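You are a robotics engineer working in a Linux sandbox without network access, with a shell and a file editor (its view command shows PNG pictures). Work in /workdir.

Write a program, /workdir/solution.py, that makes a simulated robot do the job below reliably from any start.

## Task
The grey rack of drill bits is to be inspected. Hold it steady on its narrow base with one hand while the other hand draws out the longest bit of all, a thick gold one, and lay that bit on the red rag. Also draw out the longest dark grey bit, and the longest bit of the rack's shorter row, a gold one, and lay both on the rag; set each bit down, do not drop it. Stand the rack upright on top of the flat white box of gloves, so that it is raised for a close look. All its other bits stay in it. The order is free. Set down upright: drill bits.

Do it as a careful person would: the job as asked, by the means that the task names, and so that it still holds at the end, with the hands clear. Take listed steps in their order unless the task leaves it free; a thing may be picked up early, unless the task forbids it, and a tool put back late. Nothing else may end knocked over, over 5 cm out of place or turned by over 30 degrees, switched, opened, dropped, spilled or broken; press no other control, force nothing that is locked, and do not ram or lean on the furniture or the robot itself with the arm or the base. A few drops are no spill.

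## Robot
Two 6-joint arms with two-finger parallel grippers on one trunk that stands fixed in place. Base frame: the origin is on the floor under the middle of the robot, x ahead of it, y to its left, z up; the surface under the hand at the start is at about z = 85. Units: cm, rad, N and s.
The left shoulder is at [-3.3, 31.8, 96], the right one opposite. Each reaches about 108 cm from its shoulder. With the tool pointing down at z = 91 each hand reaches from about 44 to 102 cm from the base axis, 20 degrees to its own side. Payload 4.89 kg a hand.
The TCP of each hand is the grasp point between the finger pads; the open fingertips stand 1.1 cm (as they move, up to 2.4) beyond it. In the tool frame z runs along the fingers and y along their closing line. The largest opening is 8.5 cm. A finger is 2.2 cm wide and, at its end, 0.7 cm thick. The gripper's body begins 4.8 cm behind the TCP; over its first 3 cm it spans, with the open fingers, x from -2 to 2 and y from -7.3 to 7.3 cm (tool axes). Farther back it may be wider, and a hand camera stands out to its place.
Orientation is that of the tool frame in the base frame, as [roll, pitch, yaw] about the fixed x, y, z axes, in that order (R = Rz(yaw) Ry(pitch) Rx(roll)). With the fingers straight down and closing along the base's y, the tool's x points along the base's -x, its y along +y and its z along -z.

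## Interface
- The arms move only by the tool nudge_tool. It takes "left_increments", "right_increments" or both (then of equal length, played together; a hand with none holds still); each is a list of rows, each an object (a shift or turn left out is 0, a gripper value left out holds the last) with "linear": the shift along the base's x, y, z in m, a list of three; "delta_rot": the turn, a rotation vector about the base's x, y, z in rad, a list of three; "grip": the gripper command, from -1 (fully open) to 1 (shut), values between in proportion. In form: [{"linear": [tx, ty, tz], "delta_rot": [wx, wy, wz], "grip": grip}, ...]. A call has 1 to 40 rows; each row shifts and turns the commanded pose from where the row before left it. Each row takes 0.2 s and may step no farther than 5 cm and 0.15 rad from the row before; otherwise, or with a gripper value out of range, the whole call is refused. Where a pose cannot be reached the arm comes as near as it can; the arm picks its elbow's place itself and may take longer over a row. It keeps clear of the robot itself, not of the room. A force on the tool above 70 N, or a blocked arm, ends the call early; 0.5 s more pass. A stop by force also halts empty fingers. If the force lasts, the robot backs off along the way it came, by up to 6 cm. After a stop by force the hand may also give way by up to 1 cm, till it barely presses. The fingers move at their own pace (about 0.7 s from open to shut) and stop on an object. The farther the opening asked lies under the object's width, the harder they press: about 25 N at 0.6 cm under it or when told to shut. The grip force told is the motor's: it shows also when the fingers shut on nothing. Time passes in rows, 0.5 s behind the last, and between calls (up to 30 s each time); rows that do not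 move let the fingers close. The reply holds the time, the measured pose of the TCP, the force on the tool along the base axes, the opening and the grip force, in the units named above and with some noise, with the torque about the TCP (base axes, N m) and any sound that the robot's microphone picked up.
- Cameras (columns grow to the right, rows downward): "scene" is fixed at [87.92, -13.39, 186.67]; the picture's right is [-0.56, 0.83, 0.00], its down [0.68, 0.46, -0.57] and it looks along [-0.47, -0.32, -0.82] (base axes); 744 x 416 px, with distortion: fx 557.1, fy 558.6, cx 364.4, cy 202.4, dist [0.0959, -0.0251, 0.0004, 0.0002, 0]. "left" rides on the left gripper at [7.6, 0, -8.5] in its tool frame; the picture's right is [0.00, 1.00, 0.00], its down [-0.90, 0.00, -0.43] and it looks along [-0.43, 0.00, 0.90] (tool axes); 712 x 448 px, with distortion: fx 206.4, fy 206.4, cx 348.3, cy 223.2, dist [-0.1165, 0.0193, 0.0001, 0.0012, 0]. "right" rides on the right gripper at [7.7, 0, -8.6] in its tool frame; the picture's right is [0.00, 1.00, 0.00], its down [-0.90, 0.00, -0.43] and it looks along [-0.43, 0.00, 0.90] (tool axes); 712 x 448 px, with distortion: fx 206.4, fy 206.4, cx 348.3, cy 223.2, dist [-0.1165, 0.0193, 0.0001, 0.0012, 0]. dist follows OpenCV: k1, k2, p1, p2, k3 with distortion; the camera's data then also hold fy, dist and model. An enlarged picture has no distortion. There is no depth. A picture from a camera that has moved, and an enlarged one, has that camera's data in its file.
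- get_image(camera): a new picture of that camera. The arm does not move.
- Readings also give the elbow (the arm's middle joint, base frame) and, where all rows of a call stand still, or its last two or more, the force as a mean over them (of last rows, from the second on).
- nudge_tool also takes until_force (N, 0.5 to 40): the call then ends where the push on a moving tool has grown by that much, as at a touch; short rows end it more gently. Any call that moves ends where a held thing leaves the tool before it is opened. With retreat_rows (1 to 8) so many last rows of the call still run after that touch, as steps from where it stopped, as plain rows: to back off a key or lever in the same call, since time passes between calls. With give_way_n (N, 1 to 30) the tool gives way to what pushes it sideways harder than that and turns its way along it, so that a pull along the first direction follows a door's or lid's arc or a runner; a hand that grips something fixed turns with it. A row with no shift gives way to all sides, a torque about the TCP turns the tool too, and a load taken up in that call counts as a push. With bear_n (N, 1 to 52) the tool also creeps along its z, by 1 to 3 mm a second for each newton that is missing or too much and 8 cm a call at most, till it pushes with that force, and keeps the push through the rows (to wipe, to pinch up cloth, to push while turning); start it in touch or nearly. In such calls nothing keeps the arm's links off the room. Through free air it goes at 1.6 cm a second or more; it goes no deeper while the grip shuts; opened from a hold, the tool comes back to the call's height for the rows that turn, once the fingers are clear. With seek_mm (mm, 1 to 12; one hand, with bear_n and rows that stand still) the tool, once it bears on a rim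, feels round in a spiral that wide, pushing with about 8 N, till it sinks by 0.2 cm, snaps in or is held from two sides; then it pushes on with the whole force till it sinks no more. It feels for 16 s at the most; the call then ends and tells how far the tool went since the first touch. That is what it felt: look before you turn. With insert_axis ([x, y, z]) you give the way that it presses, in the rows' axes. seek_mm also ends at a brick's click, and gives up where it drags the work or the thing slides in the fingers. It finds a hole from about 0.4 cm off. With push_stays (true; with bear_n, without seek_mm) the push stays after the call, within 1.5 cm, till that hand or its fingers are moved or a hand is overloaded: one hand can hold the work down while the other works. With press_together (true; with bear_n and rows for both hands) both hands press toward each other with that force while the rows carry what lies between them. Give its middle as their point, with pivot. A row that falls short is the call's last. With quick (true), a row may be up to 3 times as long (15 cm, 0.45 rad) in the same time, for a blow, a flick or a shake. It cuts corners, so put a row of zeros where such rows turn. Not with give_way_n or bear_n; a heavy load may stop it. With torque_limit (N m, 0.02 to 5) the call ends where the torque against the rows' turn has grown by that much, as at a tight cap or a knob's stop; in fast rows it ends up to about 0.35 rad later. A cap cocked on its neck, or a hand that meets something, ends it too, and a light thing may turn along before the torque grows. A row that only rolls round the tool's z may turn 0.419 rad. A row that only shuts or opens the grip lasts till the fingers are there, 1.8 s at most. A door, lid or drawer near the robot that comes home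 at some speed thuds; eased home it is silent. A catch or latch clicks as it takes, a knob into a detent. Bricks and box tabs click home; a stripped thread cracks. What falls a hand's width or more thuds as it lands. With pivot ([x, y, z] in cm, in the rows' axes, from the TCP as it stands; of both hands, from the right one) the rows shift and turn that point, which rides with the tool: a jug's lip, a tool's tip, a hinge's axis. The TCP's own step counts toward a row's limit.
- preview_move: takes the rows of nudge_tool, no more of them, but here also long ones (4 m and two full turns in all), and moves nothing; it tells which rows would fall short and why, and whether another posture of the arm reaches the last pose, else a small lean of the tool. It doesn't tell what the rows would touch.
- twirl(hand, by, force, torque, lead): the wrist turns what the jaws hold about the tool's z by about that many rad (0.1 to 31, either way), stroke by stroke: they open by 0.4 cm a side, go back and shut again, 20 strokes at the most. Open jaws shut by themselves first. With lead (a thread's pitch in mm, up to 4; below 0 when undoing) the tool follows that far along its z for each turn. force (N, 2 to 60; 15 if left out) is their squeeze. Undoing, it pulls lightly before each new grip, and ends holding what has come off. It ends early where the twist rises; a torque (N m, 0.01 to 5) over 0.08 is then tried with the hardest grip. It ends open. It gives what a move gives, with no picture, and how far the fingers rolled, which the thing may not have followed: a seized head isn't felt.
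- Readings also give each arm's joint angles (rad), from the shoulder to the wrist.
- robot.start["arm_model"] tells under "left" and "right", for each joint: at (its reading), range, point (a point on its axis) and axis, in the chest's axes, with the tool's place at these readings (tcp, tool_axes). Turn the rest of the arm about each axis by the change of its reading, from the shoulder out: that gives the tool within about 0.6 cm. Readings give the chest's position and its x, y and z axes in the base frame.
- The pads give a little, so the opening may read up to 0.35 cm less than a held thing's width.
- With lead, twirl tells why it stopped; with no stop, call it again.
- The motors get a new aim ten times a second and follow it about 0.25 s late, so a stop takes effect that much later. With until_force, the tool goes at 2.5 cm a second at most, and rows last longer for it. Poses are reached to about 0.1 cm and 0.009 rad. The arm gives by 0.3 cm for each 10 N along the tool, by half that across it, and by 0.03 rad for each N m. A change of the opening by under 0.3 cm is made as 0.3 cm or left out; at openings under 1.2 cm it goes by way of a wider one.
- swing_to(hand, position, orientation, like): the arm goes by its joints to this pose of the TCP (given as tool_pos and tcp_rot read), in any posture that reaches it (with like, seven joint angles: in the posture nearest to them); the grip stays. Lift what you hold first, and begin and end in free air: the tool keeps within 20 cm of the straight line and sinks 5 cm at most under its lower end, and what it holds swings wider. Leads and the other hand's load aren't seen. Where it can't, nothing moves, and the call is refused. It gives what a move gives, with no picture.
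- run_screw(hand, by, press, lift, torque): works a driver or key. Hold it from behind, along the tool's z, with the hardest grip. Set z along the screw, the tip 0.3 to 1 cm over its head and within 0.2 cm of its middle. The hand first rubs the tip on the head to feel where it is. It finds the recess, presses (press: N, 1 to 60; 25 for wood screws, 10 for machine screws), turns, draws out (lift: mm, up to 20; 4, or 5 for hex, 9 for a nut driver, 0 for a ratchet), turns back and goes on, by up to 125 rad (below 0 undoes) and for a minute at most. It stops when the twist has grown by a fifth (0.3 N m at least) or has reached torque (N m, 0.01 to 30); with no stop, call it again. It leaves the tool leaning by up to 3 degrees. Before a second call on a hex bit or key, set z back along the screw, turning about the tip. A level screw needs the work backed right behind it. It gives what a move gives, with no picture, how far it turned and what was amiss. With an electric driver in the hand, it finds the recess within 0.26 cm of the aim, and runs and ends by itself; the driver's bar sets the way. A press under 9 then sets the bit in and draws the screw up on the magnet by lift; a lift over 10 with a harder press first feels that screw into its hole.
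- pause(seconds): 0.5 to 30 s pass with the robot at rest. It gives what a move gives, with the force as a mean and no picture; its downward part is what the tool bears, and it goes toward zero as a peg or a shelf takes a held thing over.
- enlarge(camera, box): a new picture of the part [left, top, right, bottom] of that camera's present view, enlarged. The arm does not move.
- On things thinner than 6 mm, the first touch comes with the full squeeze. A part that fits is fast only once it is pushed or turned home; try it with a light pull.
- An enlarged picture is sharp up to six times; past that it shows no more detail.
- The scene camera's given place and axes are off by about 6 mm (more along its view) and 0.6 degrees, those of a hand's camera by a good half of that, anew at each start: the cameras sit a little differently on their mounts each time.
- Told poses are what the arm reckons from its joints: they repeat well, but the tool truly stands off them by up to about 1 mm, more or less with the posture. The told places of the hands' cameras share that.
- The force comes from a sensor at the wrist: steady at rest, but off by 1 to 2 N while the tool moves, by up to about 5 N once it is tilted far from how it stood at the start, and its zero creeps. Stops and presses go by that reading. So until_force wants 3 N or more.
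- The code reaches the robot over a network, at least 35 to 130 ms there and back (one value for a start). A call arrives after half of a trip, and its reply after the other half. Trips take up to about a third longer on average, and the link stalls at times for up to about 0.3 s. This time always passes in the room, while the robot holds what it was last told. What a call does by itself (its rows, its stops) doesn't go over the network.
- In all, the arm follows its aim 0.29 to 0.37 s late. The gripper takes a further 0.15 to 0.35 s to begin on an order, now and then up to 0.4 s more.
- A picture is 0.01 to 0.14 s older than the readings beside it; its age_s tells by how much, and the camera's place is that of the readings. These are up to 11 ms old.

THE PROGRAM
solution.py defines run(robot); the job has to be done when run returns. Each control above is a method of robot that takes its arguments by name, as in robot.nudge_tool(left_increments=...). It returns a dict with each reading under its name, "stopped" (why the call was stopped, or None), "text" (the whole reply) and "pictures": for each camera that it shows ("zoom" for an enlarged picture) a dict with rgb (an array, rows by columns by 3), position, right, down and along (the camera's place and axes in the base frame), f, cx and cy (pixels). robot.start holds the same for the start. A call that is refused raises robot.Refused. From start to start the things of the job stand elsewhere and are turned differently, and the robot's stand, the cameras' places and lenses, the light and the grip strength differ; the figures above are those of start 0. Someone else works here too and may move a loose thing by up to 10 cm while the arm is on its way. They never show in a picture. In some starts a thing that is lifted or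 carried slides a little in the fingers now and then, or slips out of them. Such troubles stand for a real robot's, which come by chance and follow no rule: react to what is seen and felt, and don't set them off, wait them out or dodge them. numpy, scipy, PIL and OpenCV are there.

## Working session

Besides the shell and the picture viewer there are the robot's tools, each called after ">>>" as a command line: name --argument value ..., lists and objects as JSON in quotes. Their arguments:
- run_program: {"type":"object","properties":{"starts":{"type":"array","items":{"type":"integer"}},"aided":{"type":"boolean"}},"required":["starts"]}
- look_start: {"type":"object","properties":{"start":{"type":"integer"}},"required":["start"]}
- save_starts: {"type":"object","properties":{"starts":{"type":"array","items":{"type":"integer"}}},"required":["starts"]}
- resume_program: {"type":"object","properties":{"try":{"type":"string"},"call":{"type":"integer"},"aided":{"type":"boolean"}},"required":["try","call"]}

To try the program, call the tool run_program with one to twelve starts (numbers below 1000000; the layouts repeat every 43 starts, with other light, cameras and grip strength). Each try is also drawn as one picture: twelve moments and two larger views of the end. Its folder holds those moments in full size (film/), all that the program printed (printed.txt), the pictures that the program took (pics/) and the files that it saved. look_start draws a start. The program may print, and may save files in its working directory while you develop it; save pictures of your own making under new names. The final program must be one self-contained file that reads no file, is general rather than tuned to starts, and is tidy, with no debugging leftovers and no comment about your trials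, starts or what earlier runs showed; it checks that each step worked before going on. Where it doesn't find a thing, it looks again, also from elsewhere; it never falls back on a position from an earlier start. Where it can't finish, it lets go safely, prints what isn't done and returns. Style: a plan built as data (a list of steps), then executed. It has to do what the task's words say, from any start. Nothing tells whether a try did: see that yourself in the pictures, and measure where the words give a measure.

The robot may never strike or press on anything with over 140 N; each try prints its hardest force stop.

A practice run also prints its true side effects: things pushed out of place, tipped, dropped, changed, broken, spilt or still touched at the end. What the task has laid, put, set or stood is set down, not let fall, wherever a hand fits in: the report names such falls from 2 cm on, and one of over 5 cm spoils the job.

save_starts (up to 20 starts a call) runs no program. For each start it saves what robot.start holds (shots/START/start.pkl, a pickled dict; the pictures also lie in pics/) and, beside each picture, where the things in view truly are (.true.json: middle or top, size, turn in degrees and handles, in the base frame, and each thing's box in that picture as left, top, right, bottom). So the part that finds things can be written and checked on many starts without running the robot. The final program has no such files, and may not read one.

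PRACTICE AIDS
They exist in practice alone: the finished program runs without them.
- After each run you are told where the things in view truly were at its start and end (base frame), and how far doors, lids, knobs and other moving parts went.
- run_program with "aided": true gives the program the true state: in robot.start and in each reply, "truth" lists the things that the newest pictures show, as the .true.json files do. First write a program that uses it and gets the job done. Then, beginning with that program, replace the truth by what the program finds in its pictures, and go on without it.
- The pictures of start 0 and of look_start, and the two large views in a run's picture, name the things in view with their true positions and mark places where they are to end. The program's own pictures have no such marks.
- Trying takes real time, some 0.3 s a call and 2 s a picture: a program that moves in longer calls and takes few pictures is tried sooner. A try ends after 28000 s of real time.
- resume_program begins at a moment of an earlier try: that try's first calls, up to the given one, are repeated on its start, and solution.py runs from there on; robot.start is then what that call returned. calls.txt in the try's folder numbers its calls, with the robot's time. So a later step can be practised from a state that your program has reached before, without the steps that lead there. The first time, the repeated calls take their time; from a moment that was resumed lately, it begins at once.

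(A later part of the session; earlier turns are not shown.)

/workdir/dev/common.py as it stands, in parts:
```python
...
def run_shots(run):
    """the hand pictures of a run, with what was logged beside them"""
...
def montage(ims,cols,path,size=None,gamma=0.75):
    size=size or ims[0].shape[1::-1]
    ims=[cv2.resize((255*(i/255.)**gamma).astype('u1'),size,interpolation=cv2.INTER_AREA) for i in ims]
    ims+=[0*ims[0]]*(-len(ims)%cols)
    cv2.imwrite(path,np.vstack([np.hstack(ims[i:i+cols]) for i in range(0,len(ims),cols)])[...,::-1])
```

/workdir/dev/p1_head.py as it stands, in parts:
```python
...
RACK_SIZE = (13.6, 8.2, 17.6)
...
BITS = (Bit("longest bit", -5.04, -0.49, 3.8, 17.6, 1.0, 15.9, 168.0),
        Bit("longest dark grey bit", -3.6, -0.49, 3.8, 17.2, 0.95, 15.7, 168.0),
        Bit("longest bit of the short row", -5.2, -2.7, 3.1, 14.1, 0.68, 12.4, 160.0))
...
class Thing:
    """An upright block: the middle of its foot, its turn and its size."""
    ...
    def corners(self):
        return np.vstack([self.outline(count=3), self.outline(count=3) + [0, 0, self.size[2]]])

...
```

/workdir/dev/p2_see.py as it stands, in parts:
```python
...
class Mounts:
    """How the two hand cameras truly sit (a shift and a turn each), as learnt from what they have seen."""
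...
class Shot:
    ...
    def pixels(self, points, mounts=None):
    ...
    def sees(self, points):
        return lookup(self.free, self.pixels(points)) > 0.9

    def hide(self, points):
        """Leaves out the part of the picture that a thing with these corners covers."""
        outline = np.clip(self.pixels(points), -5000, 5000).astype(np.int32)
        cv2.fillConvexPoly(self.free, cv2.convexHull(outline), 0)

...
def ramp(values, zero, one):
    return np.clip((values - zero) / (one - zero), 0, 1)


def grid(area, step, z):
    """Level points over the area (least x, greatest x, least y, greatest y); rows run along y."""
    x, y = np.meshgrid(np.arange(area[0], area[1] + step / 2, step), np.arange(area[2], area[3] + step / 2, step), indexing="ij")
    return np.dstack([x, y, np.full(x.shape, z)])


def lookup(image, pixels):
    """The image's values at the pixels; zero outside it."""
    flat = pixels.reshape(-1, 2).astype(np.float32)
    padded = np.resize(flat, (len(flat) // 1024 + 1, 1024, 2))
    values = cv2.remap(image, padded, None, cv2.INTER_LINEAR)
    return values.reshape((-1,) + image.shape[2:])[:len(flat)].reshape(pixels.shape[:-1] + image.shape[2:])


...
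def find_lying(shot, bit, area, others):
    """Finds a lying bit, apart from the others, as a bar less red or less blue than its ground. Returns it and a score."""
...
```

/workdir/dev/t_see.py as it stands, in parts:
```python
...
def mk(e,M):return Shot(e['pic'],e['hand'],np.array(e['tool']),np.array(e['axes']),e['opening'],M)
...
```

>>> run_program --starts '[1,2,3,4,5,7,9,10,11,12]' --aided true

```text
start 1: the program ran to its end; ended at 264 s after 116 calls; force stops 0; side effects: none; picture: runs/020_start1/film.png
truly, at the start (base frame, cm): drill index middle [45.0, -60.2, 93.2], turned -32.0 degrees; 10 mm drill bit middle [40.4, -57.9, 95.7], turned 52.0 degrees; shop rag middle [53.3, -24.2, 85.1], its own corners [[44.4, -16.0, 85.1], [45.0, -32.7, 85.2], [61.7, -32.2, 85.1], [61.1, -15.5, 85.2]], 100% lying open; 9.5 mm drill bit middle [41.7, -58.7, 95.5], turned 89.0 degrees; 6.8 mm drill bit middle [39.1, -59.7, 93.6], turned -32.0 degrees; box of nitrile gloves middle [55.0, -88.0, 88.3], turned -145.0 degrees; 9 mm drill bit middle [42.8, -59.4, 95.3], turned 126.0 degrees; 8.7 mm drill bit middle [44.0, -60.1, 95.1], turned 163.0 degrees; 8.5 mm drill bit middle [45.1, -60.8, 95.1], turned -160.0 degrees; 8 mm drill bit middle [46.2, -61.5, 94.8], turned -123.0 degrees; 6.4 mm drill bit middle [41.0, -60.9, 93.5], turned 42.0 degrees; 6 mm drill bit middle [41.9, -61.4, 93.3], turned 79.0 degrees; 7.5 mm drill bit middle [47.3, -62.1, 94.6], turned -86.0 degrees; 5.8 mm drill bit middle [42.8, -62.0, 93.2], turned 116.0 degrees; 5.5 mm drill bit middle [43.7, -62.5, 93.1], turned 153.0 degrees; 7.2 mm drill bit middle [48.3, -62.7, 94.5], turned -49.0 degrees
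truly, at the end (base frame, cm): drill index middle [54.9, -87.8, 99.8], turned -145.0 degrees; 10 mm drill bit middle [53.4, -24.2, 85.6], turned 138.0 degrees; shop rag middle [53.3, -24.2, 85.1], its own corners [[44.4, -16.0, 85.1], [45.0, -32.7, 85.2], [61.7, -32.2, 85.1], [61.1, -15.5, 85.2]], 100% lying open; 9.5 mm drill bit middle [55.5, -26.8, 85.5], turned 137.0 degrees; 6.8 mm drill bit middle [51.0, -22.1, 85.4], turned -44.0 degrees; box of nitrile gloves middle [55.0, -88.0, 88.3], turned -145.0 degrees; 6.4 mm drill bit middle [55.8, -83.9, 100.1], turned -71.0 degrees; 6 mm drill bit middle [55.0, -84.6, 99.9], turned -34.0 degrees; 5.8 mm drill bit middle [54.1, -85.2, 99.8], turned 3.0 degrees; 9 mm drill bit middle [56.5, -86.2, 101.9], turned 13.0 degrees; 5.5 mm drill bit middle [53.3, -85.7, 99.7], turned 40.0 degrees; 8.7 mm drill bit middle [55.4, -87.0, 101.7], turned 50.0 degrees; 5.2 mm drill bit middle [52.5, -86.3, 99.5], turned 77.0 degrees; 8.5 mm drill bit middle [54.3, -87.7, 101.7], turned 87.0 degrees; 5 mm drill bit middle [51.7, -86.9, 99.4], turned 114.0 degrees; 4.8 mm drill bit middle [50.9, -87.4, 99.4], turned 151.0 degrees
truly, parts that move: receiver switch slides from 0 (shut) to 10 (open) mm: 0 at the start, 0 to 0 on the way, 0 at the end; tester button slides from 0 (shut) to 3 (open) mm: -0 at the start, -0 to -0 on the way, -0 at the end
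FAULT bit-hover-1
Trouble with 'lay the longest bit on the rag': the bit did not come to lie
Done.

start 2: the program ran to its end; ended at 294 s after 139 calls; force stops 0; side effects: drill was dropped, not set down; picture: runs/020_start2/film.png
truly, at the start (base frame, cm): drill index middle [58.3, -35.0, 93.2], turned -96.0 degrees; 10 mm drill bit middle [58.3, -30.0, 95.7], turned -12.0 degrees; shop rag middle [53.3, -14.2, 85.1], its own corners [[44.4, -6.0, 85.1], [45.0, -22.7, 85.2], [61.7, -22.2, 85.1], [61.1, -5.5, 85.2]], 100% lying open; 9.5 mm drill bit middle [58.2, -31.4, 95.5], turned 25.0 degrees; 6.8 mm drill bit middle [56.1, -29.6, 93.6], turned -96.0 degrees; box of nitrile gloves middle [51.3, -82.1, 88.3], turned 115.0 degrees; 7 mm drill bit middle [57.3, -40.3, 94.4], turned -76.0 degrees; 4 mm drill bit middle [55.0, -40.4, 92.4], turned -49.0 degrees; 4.2 mm drill bit middle [55.1, -39.6, 92.5], turned -86.0 degrees; 7.2 mm drill bit middle [57.4, -39.1, 94.5], turned -113.0 degrees; 4.5 mm drill bit middle [55.2, -38.7, 92.6], turned -123.0 degrees; 7.5 mm drill bit middle [57.5, -37.9, 94.6], turned -150.0 degrees; 4.8 mm drill bit middle [55.3, -37.8, 92.8], turned -160.0 degrees; 5 mm drill bit middle [55.4, -36.8, 92.8], turned 163.0 degrees; 8 mm drill bit middle [57.6, -36.7, 94.8], turned 173.0 degrees; 5.2 mm drill bit middle [55.5, -35.9, 92.9], turned 126.0 degrees
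truly, at the end (base frame, cm): drill index middle [53.0, -35.7, 93.2], turned -69.0 degrees; 10 mm drill bit middle [52.9, -14.9, 85.6], turned 137.0 degrees; shop rag middle [53.3, -14.2, 85.1], its own corners [[44.4, -6.0, 85.1], [45.0, -22.7, 85.2], [61.7, -22.2, 85.1], [61.1, -5.5, 85.2]], 100% lying open; 9.5 mm drill bit middle [51.2, -24.9, 85.4], turned 92.0 degrees; 6.8 mm drill bit middle [48.7, -31.8, 93.6], turned -69.0 degrees; box of nitrile gloves middle [51.3, -82.1, 88.3], turned 115.0 degrees; 7 mm drill bit middle [54.5, -40.9, 94.4], turned -49.0 degrees; 7.2 mm drill bit middle [54.1, -39.8, 94.5], turned -86.0 degrees; 7.5 mm drill bit middle [53.7, -38.7, 94.6], turned -123.0 degrees; 8 mm drill bit middle [53.2, -37.5, 94.8], turned -160.0 degrees; 8.5 mm drill bit middle [52.8, -36.3, 95.1], turned 163.0 degrees; 8.7 mm drill bit middle [52.3, -35.1, 95.1], turned 126.0 degrees; 5.2 mm drill bit middle [50.9, -37.7, 92.9], turned 153.0 degrees; 5.5 mm drill bit middle [50.6, -36.8, 93.1], turned 116.0 degrees; 9 mm drill bit middle [51.8, -33.8, 95.3], turned 94.0 degrees; 5.8 mm drill bit middle [50.2, -35.9, 93.2], turned 79.0 degrees
FAULT bit-mid-2-0.6
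Trouble with 'lay the longest dark grey bit on the rag': the left hand was stopped: the held thing left the tool
Trouble with 'lay the longest dark grey bit on the rag': the left hand did not get hold of the longest dark grey bit
Trouble with 'lay the longest dark grey bit on the rag': the left hand did not get hold of the longest dark grey bit
Trouble with 'lay the longest dark grey bit on the rag': the left hand did not get hold of the longest dark grey bit
Trouble with 'lay the longest dark grey bit on the rag': the left hand did not get hold of the longest dark grey bit
Not done: lay the longest dark grey bit on the rag; lay the longest bit of the short row on the rag; stand the rack on the glove box; see that the bits still lie on the rag

start 3: the program ran to its end; ended at 315 s after 154 calls; force stops 0; side effects: none; picture: runs/020_start3/film.png
truly, at the start (base frame, cm): drill index middle [45.8, -43.1, 93.2], turned -121.0 degrees; 10 mm drill bit middle [48.0, -38.5, 95.7], turned -37.0 degrees; shop rag middle [43.3, -14.2, 85.1], its own corners [[34.4, -6.0, 85.1], [35.0, -22.7, 85.2], [51.7, -22.2, 85.1], [51.1, -5.5, 85.2]], 100% lying open; 9.5 mm drill bit middle [47.3, -39.8, 95.5], turned 0.0 degrees; 6.8 mm drill bit middle [46.2, -37.3, 93.6], turned -121.0 degrees; box of nitrile gloves middle [47.1, -81.4, 88.3], turned 79.0 degrees; 7 mm drill bit middle [42.7, -47.4, 94.4], turned -101.0 degrees; 7.2 mm drill bit middle [43.3, -46.4, 94.5], turned -138.0 degrees; 7.5 mm drill bit middle [43.9, -45.4, 94.6], turned -175.0 degrees; 8 mm drill bit middle [44.6, -44.3, 94.8], turned 148.0 degrees; 8.5 mm drill bit middle [45.2, -43.2, 95.1], turned 111.0 degrees; 8.7 mm drill bit middle [45.9, -42.1, 95.1], turned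 74.0 degrees; 4 mm drill bit middle [40.6, -46.6, 92.4], turned -74.0 degrees; 4.2 mm drill bit middle [41.1, -45.9, 92.5], turned -111.0 degrees; 4.5 mm drill bit middle [41.5, -45.1, 92.6], turned -148.0 degrees; 9 mm drill bit middle [46.6, -40.9, 95.3], turned 37.0 degrees
truly, at the end (base frame, cm): drill index middle [43.2, -35.6, 93.2], turned -70.0 degrees; 10 mm drill bit middle [43.3, -14.7, 85.6], turned 138.0 degrees; shop rag middle [43.3, -14.2, 85.1], its own corners [[34.4, -6.0, 85.1], [35.0, -22.7, 85.2], [51.7, -22.2, 85.1], [51.1, -5.5, 85.2]], 100% lying open; 9.5 mm drill bit middle [45.5, -16.8, 85.5], turned 136.0 degrees; 6.8 mm drill bit middle [36.2, -26.1, 90.5], turned -99.0 degrees; box of nitrile gloves middle [47.1, -81.4, 88.3], turned 79.0 degrees; 7 mm drill bit middle [44.6, -40.8, 94.4], turned -50.0 degrees; 7.2 mm drill bit middle [44.2, -39.7, 94.5], turned -87.0 degrees; 7.5 mm drill bit middle [43.8, -38.6, 94.6], turned -124.0 degrees; 8 mm drill bit middle [43.3, -37.4, 94.8], turned -161.0 degrees; 8.5 mm drill bit middle [42.9, -36.2, 95.1], turned 162.0 degrees; 8.7 mm drill bit middle [42.4, -35.0, 95.1], turned 125.0 degrees; 5 mm drill bit middle [41.4, -38.5, 92.8], turned -171.0 degrees; 5.2 mm drill bit middle [41.1, -37.6, 92.9], turned 152.0 degrees; 9 mm drill bit middle [42.0, -33.7, 95.3], turned 88.0 degrees; 5.5 mm drill bit middle [40.7, -36.7, 93.1], turned 115.0 degrees
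FAULT bit-up-3
Trouble with 'lay the longest bit of the short row on the rag': the left hand was stopped: the held thing left the tool
Trouble with 'lay the longest bit of the short row on the rag': the left hand did not get hold of the longest bit of the short row
Trouble with 'lay the longest bit of the short row on the rag': the left hand did not get hold of the longest bit of the short row
Trouble with 'lay the longest bit of the short row on the rag': the left hand did not get hold of the longest bit of the short row
Trouble with 'lay the longest bit of the short row on the rag': the left hand did not get hold of the longest bit of the short row
Not done: lay the longest bit of the short row on the rag; stand the rack on the glove box; see that the bits still lie on the rag

start 4: the program ran to its end; ended at 276 s after 132 calls; force stops 0; side effects: none; picture: runs/020_start4/film.png
truly, at the start (base frame, cm): drill index middle [46.6, -49.1, 93.2], turned -22.0 degrees; 10 mm drill bit middle [41.7, -47.7, 95.7], turned 62.0 degrees; shop rag middle [48.3, -19.2, 85.1], its own corners [[39.4, -11.0, 85.1], [40.0, -27.7, 85.2], [56.7, -27.2, 85.1], [56.1, -10.5, 85.2]], 100% lying open; 9.5 mm drill bit middle [43.0, -48.3, 95.5], turned 99.0 degrees; 6.8 mm drill bit middle [40.7, -49.7, 93.6], turned -22.0 degrees; box of nitrile gloves middle [48.5, -67.3, 88.3], turned 165.0 degrees; 8.7 mm drill bit middle [45.6, -49.3, 95.1], turned 173.0 degrees; 9 mm drill bit middle [44.3, -48.8, 95.3], turned 136.0 degrees; 8.5 mm drill bit middle [46.8, -49.8, 95.1], turned -150.0 degrees; 8 mm drill bit middle [48.0, -50.2, 94.8], turned -113.0 degrees; 7.5 mm drill bit middle [49.1, -50.7, 94.6], turned -76.0 degrees; 7.2 mm drill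 bit middle [50.2, -51.1, 94.5], turned -39.0 degrees; 7 mm drill bit middle [51.3, -51.6, 94.4], turned -2.0 degrees; 6.4 mm drill bit middle [42.8, -50.5, 93.5], turned 52.0 degrees; 5.8 mm drill bit middle [44.7, -51.3, 93.2], turned 126.0 degrees; 6 mm drill bit middle [43.8, -50.9, 93.3], turned 89.0 degrees
truly, at the end (base frame, cm): drill index middle [48.4, -67.4, 99.8], turned -15.0 degrees; 10 mm drill bit middle [48.4, -19.3, 85.6], turned 135.0 degrees; shop rag middle [48.3, -19.2, 85.1], its own corners [[39.4, -11.0, 85.1], [40.0, -27.7, 85.2], [56.7, -27.2, 85.1], [56.1, -10.5, 85.2]], 100% lying open; 9.5 mm drill bit middle [50.9, -21.7, 85.5], turned 137.0 degrees; 6.8 mm drill bit middle [46.1, -17.0, 85.4], turned -44.0 degrees; box of nitrile gloves middle [48.5, -67.3, 88.3], turned 165.0 degrees; 9 mm drill bit middle [46.1, -67.3, 101.8], turned 143.0 degrees; 8.7 mm drill bit middle [47.4, -67.7, 101.7], turned 180.0 degrees; 8.5 mm drill bit middle [48.7, -68.0, 101.6], turned -143.0 degrees; 8 mm drill bit middle [49.9, -68.3, 101.4], turned -106.0 degrees; 7.5 mm drill bit middle [51.1, -68.7, 101.2], turned -69.0 degrees; 7.2 mm drill bit middle [52.3, -69.0, 101.1], turned -32.0 degrees; 6.4 mm drill bit middle [44.8, -69.2, 100.0], turned 59.0 degrees; 6 mm drill bit middle [45.8, -69.5, 99.8], turned 96.0 degrees; 7 mm drill bit middle [53.4, -69.3, 101.0], turned 5.0 degrees; 5.8 mm drill bit middle [46.8, -69.8, 99.8], turned 133.0 degrees
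FAULT bit-pull-1
Trouble with 'lay the longest bit on the rag': the left hand was stopped: the held thing left the tool
Done.

start 5: the program ran to its end; ended at 299 s after 138 calls; force stops 0; side effects: none; picture: runs/020_start5/film.png
truly, at the start (base frame, cm): drill index middle [46.6, -44.7, 93.2], turned 60.0 degrees; 10 mm drill bit middle [44.5, -49.3, 95.7], turned 144.0 degrees; shop rag middle [48.3, -19.2, 85.1], its own corners [[39.4, -11.0, 85.1], [40.0, -27.7, 85.2], [56.7, -27.2, 85.1], [56.1, -10.5, 85.2]], 100% lying open; 9.5 mm drill bit middle [45.2, -48.1, 95.5], turned -179.0 degrees; 6.8 mm drill bit middle [46.3, -50.6, 93.6], turned 60.0 degrees; box of nitrile gloves middle [48.7, -62.6, 88.3], turned 167.0 degrees; 9 mm drill bit middle [45.9, -46.9, 95.3], turned -142.0 degrees; 6.4 mm drill bit middle [47.4, -48.7, 93.5], turned 134.0 degrees; 8.7 mm drill bit middle [46.6, -45.7, 95.1], turned -105.0 degrees; 6 mm drill bit middle [48.0, -47.7, 93.3], turned 171.0 degrees; 5.8 mm drill bit middle [48.5, -46.8, 93.2], turned -152.0 degrees; 8.5 mm drill bit middle [47.3, -44.6, 95.1], turned -68.0 degrees; 5.5 mm drill bit middle [49.0, -46.0, 93.1], turned -115.0 degrees; 8 mm drill bit middle [47.9, -43.5, 94.8], turned -31.0 degrees; 5.2 mm drill bit middle [49.5, -45.1, 92.9], turned -78.0 degrees; 5 mm drill bit middle [50.0, -44.3, 92.8], turned -41.0 degrees
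truly, at the end (base frame, cm): drill index middle [48.8, -62.7, 99.8], turned -13.0 degrees; 10 mm drill bit middle [48.4, -19.6, 85.6], turned 137.0 degrees; shop rag middle [48.3, -19.2, 85.1], its own corners [[39.4, -11.0, 85.1], [40.0, -27.7, 85.2], [56.7, -27.2, 85.1], [56.1, -10.5, 85.2]], 100% lying open; 9.5 mm drill bit middle [50.7, -21.8, 85.5], turned 137.0 degrees; 6.8 mm drill bit middle [46.0, -17.3, 85.4], turned -44.0 degrees; box of nitrile gloves middle [48.7, -62.6, 88.3], turned 167.0 degrees; 9 mm drill bit middle [46.5, -62.7, 101.8], turned 145.0 degrees; 8.7 mm drill bit middle [47.8, -63.0, 101.7], turned -178.0 degrees; 8.5 mm drill bit middle [49.1, -63.3, 101.6], turned -141.0 degrees; 8 mm drill bit middle [50.3, -63.6, 101.4], turned -104.0 degrees; 7.5 mm drill bit middle [51.6, -63.8, 101.2], turned -67.0 degrees; 7.2 mm drill bit middle [52.7, -64.1, 101.1], turned -30.0 degrees; 6.4 mm drill bit middle [45.3, -64.7, 100.0], turned 61.0 degrees; 6 mm drill bit middle [46.3, -64.9, 99.8], turned 98.0 degrees; 5.8 mm drill bit middle [47.3, -65.1, 99.8], turned 135.0 degrees; 7 mm drill bit middle [53.9, -64.4, 101.0], turned 7.0 degrees
FAULT rack-mid
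Trouble with 'bring the rack within reach of both hands': the right hand was stopped: the held thing left the tool
Done.

start 7: the program ran to its end; ended at 240 s after 112 calls; force stops 0; side effects: none; picture: runs/020_start7/film.png
truly, at the start (base frame, cm): drill index middle [50.3, -40.5, 93.2], turned -152.0 degrees; 10 mm drill bit middle [54.5, -37.6, 95.7], turned -68.0 degrees; shop rag middle [48.3, -19.2, 85.1], its own corners [[39.4, -11.0, 85.1], [40.0, -27.7, 85.2], [56.7, -27.2, 85.1], [56.1, -10.5, 85.2]], 100% lying open; 9.5 mm drill bit middle [53.2, -38.3, 95.5], turned -31.0 degrees; 6.8 mm drill bit middle [53.6, -35.6, 93.6], turned -152.0 degrees; box of nitrile gloves middle [50.5, -88.6, 88.3], turned -29.0 degrees; 7 mm drill bit middle [45.4, -42.6, 94.4], turned -132.0 degrees; 7.2 mm drill bit middle [46.4, -42.0, 94.5], turned -169.0 degrees; 7.5 mm drill bit middle [47.5, -41.4, 94.6], turned 154.0 degrees; 8 mm drill bit middle [48.5, -40.9, 94.8], turned 117.0 degrees; 4 mm drill bit middle [44.0, -40.8, 92.4], turned -105.0 degrees; 8.5 mm drill bit middle [49.7, -40.3, 95.1], turned 80.0 degrees; 4.2 mm drill bit middle [44.8, -40.4, 92.5], turned -142.0 degrees; 4.5 mm drill bit middle [45.5, -40.0, 92.6], turned -179.0 degrees; 8.7 mm drill bit middle [50.8, -39.6, 95.1], turned 43.0 degrees; 4.8 mm drill bit middle [46.4, -39.5, 92.8], turned 144.0 degrees
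truly, at the end (base frame, cm): drill index middle [50.3, -88.5, 99.8], turned -29.0 degrees; 10 mm drill bit middle [48.1, -19.4, 85.6], turned 137.0 degrees; shop rag middle [48.3, -19.2, 85.1], its own corners [[39.4, -11.0, 85.1], [40.0, -27.7, 85.2], [56.7, -27.2, 85.1], [56.1, -10.5, 85.2]], 100% lying open; 9.5 mm drill bit middle [50.4, -21.6, 85.5], turned 136.0 degrees; 6.8 mm drill bit middle [45.6, -17.1, 85.4], turned -43.0 degrees; box of nitrile gloves middle [50.5, -88.6, 88.3], turned -29.0 degrees; 9 mm drill bit middle [48.0, -87.8, 101.9], turned 129.0 degrees; 8.7 mm drill bit middle [49.2, -88.4, 101.8], turned 179.0 degrees; 8.5 mm drill bit middle [50.5, -89.1, 101.7], turned -156.0 degrees; 6.4 mm drill bit middle [46.3, -89.4, 100.1], turned 39.0 degrees; 8 mm drill bit middle [51.6, -89.8, 101.4], turned -119.0 degrees; 6 mm drill bit middle [47.2, -89.9, 99.9], turned 84.0 degrees; 7.5 mm drill bit middle [52.7, -90.3, 101.2], turned -83.0 degrees; cover screw middle [63.7, -61.3, 85.4], turned 3.0 degrees; 7.2 mm drill bit middle [53.7, -90.9, 101.1], turned -46.0 degrees; cover screw middle [64.9, -61.2, 85.4], turned 3.0 degrees
truly, parts that move: receiver switch slides from 0 (shut) to 10 (open) mm: 0 at the start, 0 to 0 on the way, 0 at the end; tester button slides from 0 (shut) to 3 (open) mm: -0 at the start, -0 to -0 on the way, -0 at the end; servo arm turns from -50 (shut) to 50 (open) degrees: -0 at the start, -0 to -0 on the way, -0 at the end
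FAULT rack-box
Done.

start 9: the program ran to its end; ended at 267 s after 121 calls; force stops 0; side effects: none; picture: runs/020_start9/film.png
truly, at the start (base frame, cm): drill index middle [44.1, -42.6, 93.2], turned 51.0 degrees; 10 mm drill bit middle [41.2, -46.8, 95.7], turned 135.0 degrees; shop rag middle [48.3, -19.2, 85.1], its own corners [[39.4, -11.0, 85.1], [40.0, -27.7, 85.2], [56.7, -27.2, 85.1], [56.1, -10.5, 85.2]], 100% lying open; 9.5 mm drill bit middle [42.1, -45.7, 95.5], turned 172.0 degrees; 6.8 mm drill bit middle [42.8, -48.3, 93.6], turned 51.0 degrees; box of nitrile gloves middle [44.8, -70.1, 88.3], turned -68.0 degrees; 9 mm drill bit middle [43.0, -44.6, 95.3], turned -151.0 degrees; 8.7 mm drill bit middle [43.9, -43.6, 95.1], turned -114.0 degrees; 6.4 mm drill bit middle [44.2, -46.6, 93.5], turned 125.0 degrees; 6 mm drill bit middle [44.9, -45.8, 93.3], turned 162.0 degrees; 8.5 mm drill bit middle [44.7, -42.5, 95.1], turned -77.0 degrees; 5.8 mm drill bit middle [45.6, -45.0, 93.2], turned -161.0 degrees; 8 mm drill bit middle [45.5, -41.6, 94.8], turned -40.0 degrees; 7.5 mm drill bit middle [46.3, -40.6, 94.6], turned -3.0 degrees; 7.2 mm drill bit middle [47.1, -39.7, 94.5], turned 34.0 degrees; 7 mm drill bit middle [47.8, -38.8, 94.4], turned 71.0 degrees
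truly, at the end (base frame, cm): drill index middle [44.5, -70.2, 99.8], turned -69.0 degrees; 10 mm drill bit middle [48.2, -19.6, 85.6], turned 136.0 degrees; shop rag middle [48.3, -19.2, 85.1], its own corners [[39.4, -11.0, 85.1], [40.0, -27.7, 85.2], [56.7, -27.2, 85.1], [56.1, -10.5, 85.2]], 100% lying open; 9.5 mm drill bit middle [50.6, -21.8, 85.5], turned 137.0 degrees; 6.8 mm drill bit middle [45.8, -17.3, 85.4], turned -44.0 degrees; box of nitrile gloves middle [44.8, -70.1, 88.3], turned -68.0 degrees; 9 mm drill bit middle [43.3, -68.3, 101.9], turned 89.0 degrees; 8.7 mm drill bit middle [43.7, -69.6, 101.7], turned 126.0 degrees; 8.5 mm drill bit middle [44.2, -70.8, 101.7], turned 163.0 degrees; 6.4 mm drill bit middle [40.9, -68.4, 100.1], turned 5.0 degrees; 8 mm drill bit middle [44.7, -72.0, 101.4], turned -160.0 degrees; 6 mm drill bit middle [41.3, -69.4, 99.9], turned 42.0 degrees; 5.8 mm drill bit middle [41.7, -70.4, 99.8], turned 79.0 degrees; 7.5 mm drill bit middle [45.1, -73.2, 101.2], turned -123.0 degrees; 5.5 mm drill bit middle [42.0, -71.3, 99.7], turned 117.0 degrees; 7.2 mm drill bit middle [45.6, -74.3, 101.1], turned -86.0 degrees
FAULT moved_rack_5_-6_15
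Trouble with 'bring the rack within reach of both hands': the rack is not seen where it was
Done.

start 10: the program ran to its end; ended at 253 s after 113 calls; force stops 0; side effects: none; picture: runs/020_start10/film.png
truly, at the start (base frame, cm): drill index middle [45.7, -38.2, 93.2], turned 158.0 degrees; 10 mm drill bit middle [50.6, -39.6, 95.7], turned -118.0 degrees; shop rag middle [48.3, -14.2, 85.1], its own corners [[39.4, -6.0, 85.1], [40.0, -22.7, 85.2], [56.7, -22.2, 85.1], [56.1, -5.5, 85.2]], 100% lying open; 9.5 mm drill bit middle [49.3, -39.0, 95.5], turned -81.0 degrees; 6.8 mm drill bit middle [51.6, -37.6, 93.6], turned 158.0 degrees; box of nitrile gloves middle [43.5, -65.1, 88.3], turned 154.0 degrees; 7 mm drill bit middle [41.0, -35.8, 94.4], turned 178.0 degrees; 7.2 mm drill bit middle [42.0, -36.2, 94.5], turned 141.0 degrees; 7.5 mm drill bit middle [43.2, -36.6, 94.6], turned 104.0 degrees; 8 mm drill bit middle [44.3, -37.1, 94.8], turned 67.0 degrees; 8.5 mm drill bit middle [45.5, -37.6, 95.1], turned 30.0 degrees; 8.7 mm drill bit middle [46.7, -38.0, 95.1], turned -7.0 degrees; 4 mm drill bit middle [41.4, -33.6, 92.4], turned -155.0 degrees; 4.2 mm drill bit middle [42.2, -33.9, 92.5], turned 168.0 degrees; 4.5 mm drill bit middle [43.1, -34.2, 92.6], turned 131.0 degrees; 9 mm drill bit middle [48.0, -38.5, 95.3], turned -44.0 degrees
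truly, at the end (base frame, cm): drill index middle [43.5, -65.1, 99.8], turned -26.0 degrees; 10 mm drill bit middle [48.3, -13.9, 85.6], turned -177.0 degrees; shop rag middle [48.3, -14.2, 85.1], its own corners [[39.4, -6.0, 85.1], [40.0, -22.7, 85.2], [56.7, -22.2, 85.1], [56.1, -5.5, 85.2]], 100% lying open; 9.5 mm drill bit middle [51.6, -13.9, 85.5], turned -177.0 degrees; 6.8 mm drill bit middle [45.2, -14.2, 85.4], turned 1.0 degrees; box of nitrile gloves middle [43.5, -65.1, 88.3], turned 154.0 degrees; 9 mm drill bit middle [41.3, -64.5, 101.8], turned 132.0 degrees; 8.7 mm drill bit middle [42.6, -65.1, 101.7], turned 169.0 degrees; 8.5 mm drill bit middle [43.7, -65.7, 101.6], turned -154.0 degrees; 8 mm drill bit middle [44.9, -66.2, 101.4], turned -117.0 degrees; 7.5 mm drill bit middle [46.0, -66.8, 101.2], turned -80.0 degrees; 7.2 mm drill bit middle [47.1, -67.3, 101.0], turned -43.0 degrees; 7 mm drill bit middle [48.1, -67.8, 101.0], turned -6.0 degrees; 6.4 mm drill bit middle [39.7, -66.1, 100.0], turned 48.0 degrees; 6 mm drill bit middle [40.6, -66.6, 99.8], turned 85.0 degrees; 5.8 mm drill bit middle [41.6, -67.1, 99.7], turned 122.0 degrees
FAULT moved_rag_3_7_20
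Done.

start 11: the program ran to its end; ended at 309 s after 138 calls; force stops 0; side effects: none; picture: runs/020_start11/film.png
truly, at the start (base frame, cm): drill index middle [48.9, -38.8, 93.2], turned -105.0 degrees; 10 mm drill bit middle [49.7, -33.9, 95.7], turned -21.0 degrees; shop rag middle [43.3, -19.2, 85.1], its own corners [[34.4, -11.0, 85.1], [35.0, -27.7, 85.2], [51.7, -27.2, 85.1], [51.1, -10.5, 85.2]], 100% lying open; 9.5 mm drill bit middle [49.4, -35.2, 95.5], turned 16.0 degrees; 6.8 mm drill bit middle [47.7, -33.1, 93.6], turned -105.0 degrees; box of nitrile gloves middle [47.1, -92.9, 88.3], turned 78.0 degrees; 7 mm drill bit middle [47.0, -43.9, 94.4], turned -85.0 degrees; 7.2 mm drill bit middle [47.3, -42.7, 94.5], turned -122.0 degrees; 7.5 mm drill bit middle [47.6, -41.6, 94.6], turned -159.0 degrees; 8 mm drill bit middle [48.0, -40.4, 94.8], turned 164.0 degrees; 8.5 mm drill bit middle [48.3, -39.2, 95.1], turned 127.0 degrees; 8.7 mm drill bit middle [48.6, -37.9, 95.1], turned 90.0 degrees; 9 mm drill bit middle [49.0, -36.6, 95.3], turned 53.0 degrees; 4.5 mm drill bit middle [45.3, -41.9, 92.6], turned -132.0 degrees; 4 mm drill bit middle [44.8, -43.6, 92.4], turned -58.0 degrees; 4.2 mm drill bit middle [45.0, -42.8, 92.5], turned -95.0 degrees
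truly, at the end (base frame, cm): drill index middle [47.2, -92.9, 99.8], turned -102.0 degrees; 10 mm drill bit middle [43.4, -19.5, 85.6], turned 138.0 degrees; shop rag middle [43.3, -19.2, 85.1], its own corners [[34.4, -11.0, 85.1], [35.0, -27.7, 85.2], [51.7, -27.2, 85.1], [51.1, -10.5, 85.2]], 100% lying open; 9.5 mm drill bit middle [45.6, -21.6, 85.5], turned 137.0 degrees; 6.8 mm drill bit middle [41.0, -17.0, 85.4], turned -43.0 degrees; box of nitrile gloves middle [47.1, -92.9, 88.3], turned 78.0 degrees; insulating tape middle [62.0, 38.0, 85.9], turned -90.0 degrees; cover screw middle [58.7, -61.3, 85.4], turned 3.0 degrees; cover screw middle [59.9, -61.2, 85.4], turned 3.0 degrees; 6.4 mm drill bit middle [45.2, -89.4, 100.0], turned -28.0 degrees; 9 mm drill bit middle [47.2, -90.6, 101.8], turned 56.0 degrees; cover screw middle [61.1, -61.2, 85.4], turned 3.0 degrees; cover screw middle [62.3, -61.1, 85.4], turned 3.0 degrees; 6 mm drill bit middle [44.9, -90.5, 99.8], turned 9.0 degrees; 8.7 mm drill bit middle [46.9, -92.0, 101.7], turned 93.0 degrees; spares tray middle [64.0, -58.5, 85.7], turned -87.0 degrees
truly, parts that move: tester button slides from 0 (shut) to 3 (open) mm: -0 at the start, -0 to -0 on the way, -0 at the end; receiver switch slides from 0 (shut) to 10 (open) mm: 0 at the start, 0 to 0 on the way, 0 at the end; servo arm turns from -50 (shut) to 50 (open) degrees: -0 at the start, -0 to -0 on the way, -0 at the end; right stick yoke turns from -28 (shut) to 28 (open) degrees: 0.4 at the start, 0.4 to 0.4 on the way, 0.4 at the end
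FAULT moved_box_-3_8_15
Trouble with 'stand the rack on the glove box': the glove box is not seen where it was
Done.

start 12: the program ran to its end; ended at 237 s after 108 calls; force stops 0; side effects: none; picture: runs/020_start12/film.png
truly, at the start (base frame, cm): drill index middle [54.1, -34.1, 93.2], turned -97.0 degrees; 10 mm drill bit middle [54.2, -29.1, 95.7], turned -13.0 degrees; shop rag middle [48.3, -14.2, 85.1], its own corners [[39.4, -6.0, 85.1], [40.0, -22.7, 85.2], [56.7, -22.2, 85.1], [56.1, -5.5, 85.2]], 100% lying open; 9.5 mm drill bit middle [54.0, -30.5, 95.5], turned 24.0 degrees; 6.8 mm drill bit middle [52.0, -28.6, 93.6], turned -97.0 degrees; box of nitrile gloves middle [43.9, -69.3, 88.3], turned -19.0 degrees; 7 mm drill bit middle [52.9, -39.4, 94.4], turned -77.0 degrees; 7.2 mm drill bit middle [53.1, -38.2, 94.5], turned -114.0 degrees; 4 mm drill bit middle [50.7, -39.4, 92.4], turned -50.0 degrees; 7.5 mm drill bit middle [53.2, -37.0, 94.6], turned -151.0 degrees; 4.2 mm drill bit middle [50.8, -38.6, 92.5], turned -87.0 degrees; 4.5 mm drill bit middle [50.9, -37.7, 92.6], turned -124.0 degrees; 8 mm drill bit middle [53.4, -35.8, 94.8], turned 172.0 degrees; 4.8 mm drill bit middle [51.0, -36.8, 92.8], turned -161.0 degrees; 8.5 mm drill bit middle [53.5, -34.5, 95.1], turned 135.0 degrees; 5 mm drill bit middle [51.2, -35.9, 92.8], turned 162.0 degrees
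truly, at the end (base frame, cm): drill index middle [48.1, -35.4, 93.2], turned -71.0 degrees; 10 mm drill bit middle [47.8, -14.5, 85.6], turned 137.0 degrees; shop rag middle [48.3, -14.2, 85.1], its own corners [[39.4, -6.0, 85.1], [40.0, -22.7, 85.2], [56.7, -22.2, 85.1], [56.1, -5.5, 85.2]], 100% lying open; 9.5 mm drill bit middle [46.4, -32.3, 95.5], turned 47.0 degrees; 6.8 mm drill bit middle [43.9, -31.4, 93.6], turned -71.0 degrees; box of nitrile gloves middle [43.9, -69.3, 88.3], turned -19.0 degrees; 7 mm drill bit middle [49.4, -40.6, 94.4], turned -51.0 degrees; 7.2 mm drill bit middle [49.1, -39.5, 94.5], turned -88.0 degrees; 7.5 mm drill bit middle [48.6, -38.4, 94.6], turned -125.0 degrees; 8 mm drill bit middle [48.2, -37.2, 94.8], turned -162.0 degrees; 8.5 mm drill bit middle [47.8, -36.0, 95.1], turned 161.0 degrees; 4.5 mm drill bit middle [46.9, -40.0, 92.6], turned -98.0 degrees; 8.7 mm drill bit middle [47.4, -34.7, 95.1], turned 124.0 degrees; 5 mm drill bit middle [46.3, -38.2, 92.8], turned -172.0 degrees; 5.2 mm drill bit middle [46.0, -37.3, 92.9], turned 151.0 degrees; 9 mm drill bit middle [46.9, -33.5, 95.3], turned 87.0 degrees
FAULT never
Trouble with 'lay the longest dark grey bit on the rag': injected
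Trouble with 'lay the longest dark grey bit on the rag': injected
Trouble with 'lay the longest dark grey bit on the rag': injected
Trouble with 'lay the longest dark grey bit on the rag': injected
Trouble with 'lay the longest dark grey bit on the rag': injected
Not done: lay the longest dark grey bit on the rag; lay the longest bit of the short row on the rag; stand the rack on the glove box; see that the bits still lie on the rag
```

```bash
cd /workdir/dev; grep -n 'pic\|lying\|true\|!!' ../runs/020_start2/log.txt | sed -n 22,50p | cut -c1-170; echo; grep -n 'pic\|lying\|true\|!!' ../runs/020_start3/log.txt | sed -n 30,52p | cut -c1-170; echo; grep -A8 'stand_rack/raise' ../runs/020_start7/log.txt | cut -c1-150 | head -14
./r <<'E'
from t_see import *
ims=[]
for r in ('020_start2','020_start3'):
    S=run_shots(r);es=[e for e in S if e['tag']=='take_stray'][:3]
    ims+=[e['pic']['rgb'] for e in es]
montage([ims[i] for i in (0,3,1,4,2,5)],2,'out/z.png')
E
```

```text
91:150.9   lying [(1.0, 53.4, -15.0, 46)] drawn 2
93:153.6 pic 13 left take_stray
95:153.6   lying [(1.0, 53.4, -15.0, 48)] drawn 2
97:156.9 pic 14 left take_stray
99:156.9   lying [(1.0, 53.4, -14.8, 46)] drawn 2
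102:164.0 pic 15 left draw
111:180.9 pic 16 left survey
114:184.1 pic 17 left take_stray
116:184.1   lying [(1.0, 53.4, -15.0, 46)] drawn 2
118:186.8 pic 18 left take_stray
120:186.8   lying [(1.0, 53.4, -15.2, 48)] drawn 2
122:190.2 pic 19 left take_stray
124:190.2   lying [(1.0, 53.2, -15.0, 46)] drawn 2
127:197.3 pic 20 left draw
136:214.5 pic 21 left survey
139:217.7 pic 22 left take_stray
141:217.7   lying [(1.0, 53.4, -15.0, 46)] drawn 2
143:220.5 pic 23 left take_stray
145:220.5   lying [(1.0, 53.4, -15.0, 48)] drawn 2
147:223.9 pic 24 left take_stray
149:223.9   lying [(1.0, 53.4, -14.8, 46)] drawn 2
152:231.0 pic 25 left draw
161:248.0 pic 26 left survey
164:251.2 pic 27 left take_stray
166:251.2   lying [(1.0, 53.4, -15.0, 46)] drawn 2
168:254.0 pic 28 left take_stray
170:254.0   lying [(1.0, 53.4, -15.0, 48)] drawn 2
172:257.4 pic 29 left take_stray
174:257.4   lying [(1.0, 53.4, -14.6, 46)] drawn 2

117:184.9 pic 17 left take_stray
119:184.9   lying [(1.0, 43.5, -14.4, 48), (0.95, 45.5, -16.8, 46)] drawn 3
122:191.8 pic 18 left draw
131:208.3 pic 19 left survey
134:211.3 pic 20 left take_stray
136:211.3   lying [(1.0, 43.5, -14.5, 48), (0.95, 45.5, -16.7, 46)] drawn 3
138:214.1 pic 21 left take_stray
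140:214.1   lying [(1.0, 43.7, -14.3, 48), (0.95, 45.7, -16.5, 46)] drawn 3
142:217.5 pic 22 left take_stray
144:217.5   lying [(1.0, 43.5, -14.5, 48), (0.95, 45.5, -16.7, 46)] drawn 3
147:224.4 pic 23 left draw
156:240.6 pic 24 left survey
159:243.7 pic 25 left take_stray
161:243.7   lying [(1.0, 43.5, -14.4, 48), (0.95, 45.5, -16.8, 46)] drawn 3
163:246.5 pic 26 left take_stray
165:246.5   lying [(1.0, 43.7, -14.4, 48), (0.95, 45.7, -16.6, 46)] drawn 3
167:249.9 pic 27 left take_stray
169:249.9   lying [(1.0, 43.5, -14.6, 48), (0.95, 45.5, -16.8, 46)] drawn 3
172:256.8 pic 28 left draw
181:273.3 pic 29 left survey
184:276.4 pic 30 left take_stray
186:276.4   lying [(1.0, 43.5, -14.6, 48), (0.95, 45.7, -16.6, 46)] drawn 3
188:279.1 pic 31 left take_stray

221.9   r stand_rack/raise_rack 1 [ 51.76 -85.59 109.36 151.26  89.83] F [0.0, -0.2, 0.1] T [0.04, 0.0, 0.0] 2.91 
223.2   r stand_rack/raise_rack 1 [ 51.75 -85.61 109.36 151.32  89.77] F [0.0, -1.5, 0.2] T [0.08, -0.01, 0.03] 1.57 
224.3   r stand_rack/raise_rack 2 [ 51.74 -85.54 109.34 151.26  89.83] F [-0.2, -0.1, 2.1] T [-0.04, -0.29, -0.02] 1.52 
225.6   r leave/stand_rack 1 [ 51.76 -85.51 109.23 151.26  89.83] F [-0.1, -0.5, 0.8] T [0.06, -0.03, 0.01] 2.69 
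227.8   r leave/stand_rack 8 [ 51.74 -85.56 115.71 151.26  89.83] F [-0.5, -0.5, -0.3] T [0.08, -0.08, -0.01] 2.69 
227.8 pic 19 right stand_rack
227.8     true drill index [50.3, -88.5, 99.8] -29.0 tilt 0 [91.6, 108.1]
227.8   CONF stand_rack [ 0.01 -0.04  0.13] sup [0.82] mount [ 0.42 -0.14  0.13 -0.21  0.06  0.99]
232.3   l take_stray/check_rag 17 [ 52.75 -14.68 103.62 224.75  84.5 ] F [-0.2, 0.9, 0.0] T [-0.11, -0.04, 0.02] 1.6 
232.3 pic 20 left take_stray
232.3   search rag [ 48.4  -19.21   1.52] 0.79 cpu 0.3
```

View /workdir/dev/out/z.png

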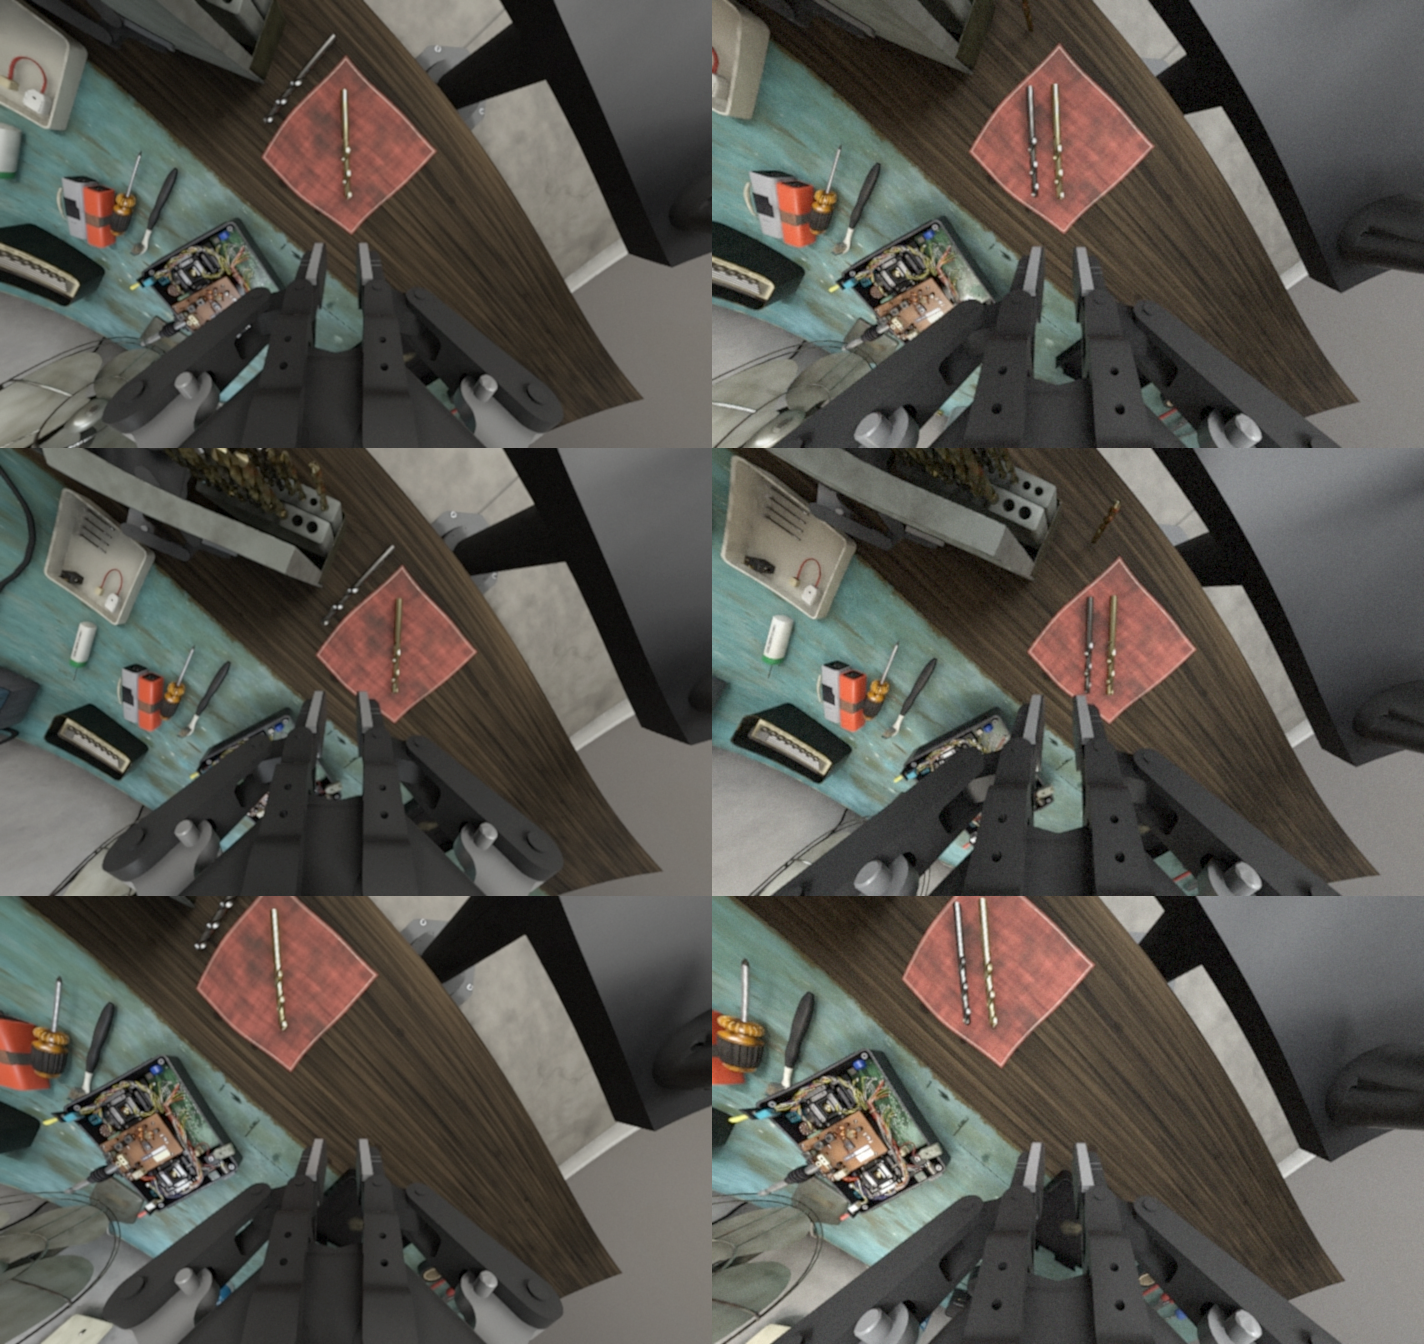

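```bash
cd /workdir/dev; cat t_lying.py | head -40; ./r <<'E'
from t_see import *
S=run_shots('020_start2');M=Mounts();es=[e for e in S if e['tag']=='take_stray'][:2]
rack=Thing(53,-35.7,85,-69,RACK_SIZE);ims=[]
for e in es:
    sh=mk(e,M);sh.hide(replace(rack,size=np.add(RACK_SIZE,[2,3,0])).corners());area=(41,66,-44,16)
    a,s=find_lying(sh,BITS[0],area,[]);b,t=find_lying(sh,BITS[1],area,[a]);print(a,s,b,t)
    ground=grid(area,.2,85.5);tone=np.clip(128+150*lookup(sh.tone,sh.pixels(ground)),0,255).astype('u1')
    v=(cv2.medianBlur(tone,17).astype('f4')-tone)/150
    ims+=[lookup(sh.rgb,sh.pixels(ground)).astype('u1'),(np.dstack([ramp(v[...,0],.02,.1),ramp(v[...,1],.02,.1),1-sh.sees(ground)])*255).astype('u1')]
montage(ims,2,'out/z.png',size=(602,252))
E
```

```text
from t_see import *
import glob
N=dict(zip(BITS,('10','9.5','6.8')));R=[]
runs=[os.path.basename(p) for p in sorted(glob.glob('/workdir/runs/01[1235]_*'))]
for r in runs[int(sys.argv[1])::2]:
    S=run_shots(r); d,T0=load(int(r.split('start')[1])%43); rx,ry=T0['shop rag']['centre'][:2]; rack=None; K={}
    for i,e in enumerate(S):
        rack=true_rack(e['truth']) or rack
        K.update({t['name']:t for t in e['truth']})
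        if e['tag'] not in('lay','check_rag',''):continue
        L={b:K[n+' mm drill bit'] for b,n in N.items() if n+' mm drill bit' in K}
        L={b:t for b,t in L.items() if t['tilt']>80}
        if not L or any(t['centre'][2]>86.5 for t in L.values()):continue
        s=mk(e,Mounts()); s.hide(replace(rack,size=(16,11,17.6)).corners())
        area=(rx-13.5,rx+14,ry-30,ry+30)
        TH={b:Thing(*t['centre'][:2],85,t['yaw'],(b.top-b.foot,b.thick,b.thick)) for b,t in L.items()}
        # the true yaw is not the axis: take the axis from a first detection near the true middle
        F={}
        for b,t in TH.items():
            F[b]=find_lying(s,b,(t.x-8,t.x+8,t.y-8,t.y+8),[])[0] if 0 else None
        found=[]
        for b in sorted(L,key=lambda b:-b.thick):
            f,sc=find_lying(s,b,area,found)
            dist=min(np.hypot(f.x-t.x,f.y-t.y) for t in TH.values())
            vis=s.sees(TH[b].foot[None])[0]
            R.append((r,i,e['tag'],1,round(float(sc),2),round(dist,1))); found.append(f)
        t0=time.time();f,sc=find_lying(s,BITS[2],area,found); R.append((r,i,e['tag'],0,round(float(sc),2),round(time.time()-t0,1)))
pickle.dump(R,open(f'out/ly{sys.argv[1]}.pkl','wb'))
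Thing(x=np.float64(53.60000000000018), y=np.float64(-14.999999999999588), z=85.0, yaw=46, size=(13.8, 1.0, 1.0)) 0.92384213 Thing(x=np.float64(51.80000000000015), y=np.float64(-24.599999999999724), z=85.0, yaw=6, size=(13.399999999999999, 0.95, 0.95)) 0.45051354
Thing(x=np.float64(53.400000000000176), y=np.float64(-15.399999999999594), z=85.0, yaw=48, size=(13.8, 1.0, 1.0)) 0.92230165 Thing(x=np.float64(52.000000000000156), y=np.float64(-24.799999999999727), z=85.0, yaw=6, size=(13.399999999999999, 0.95, 0.95)) 0.47848135
```

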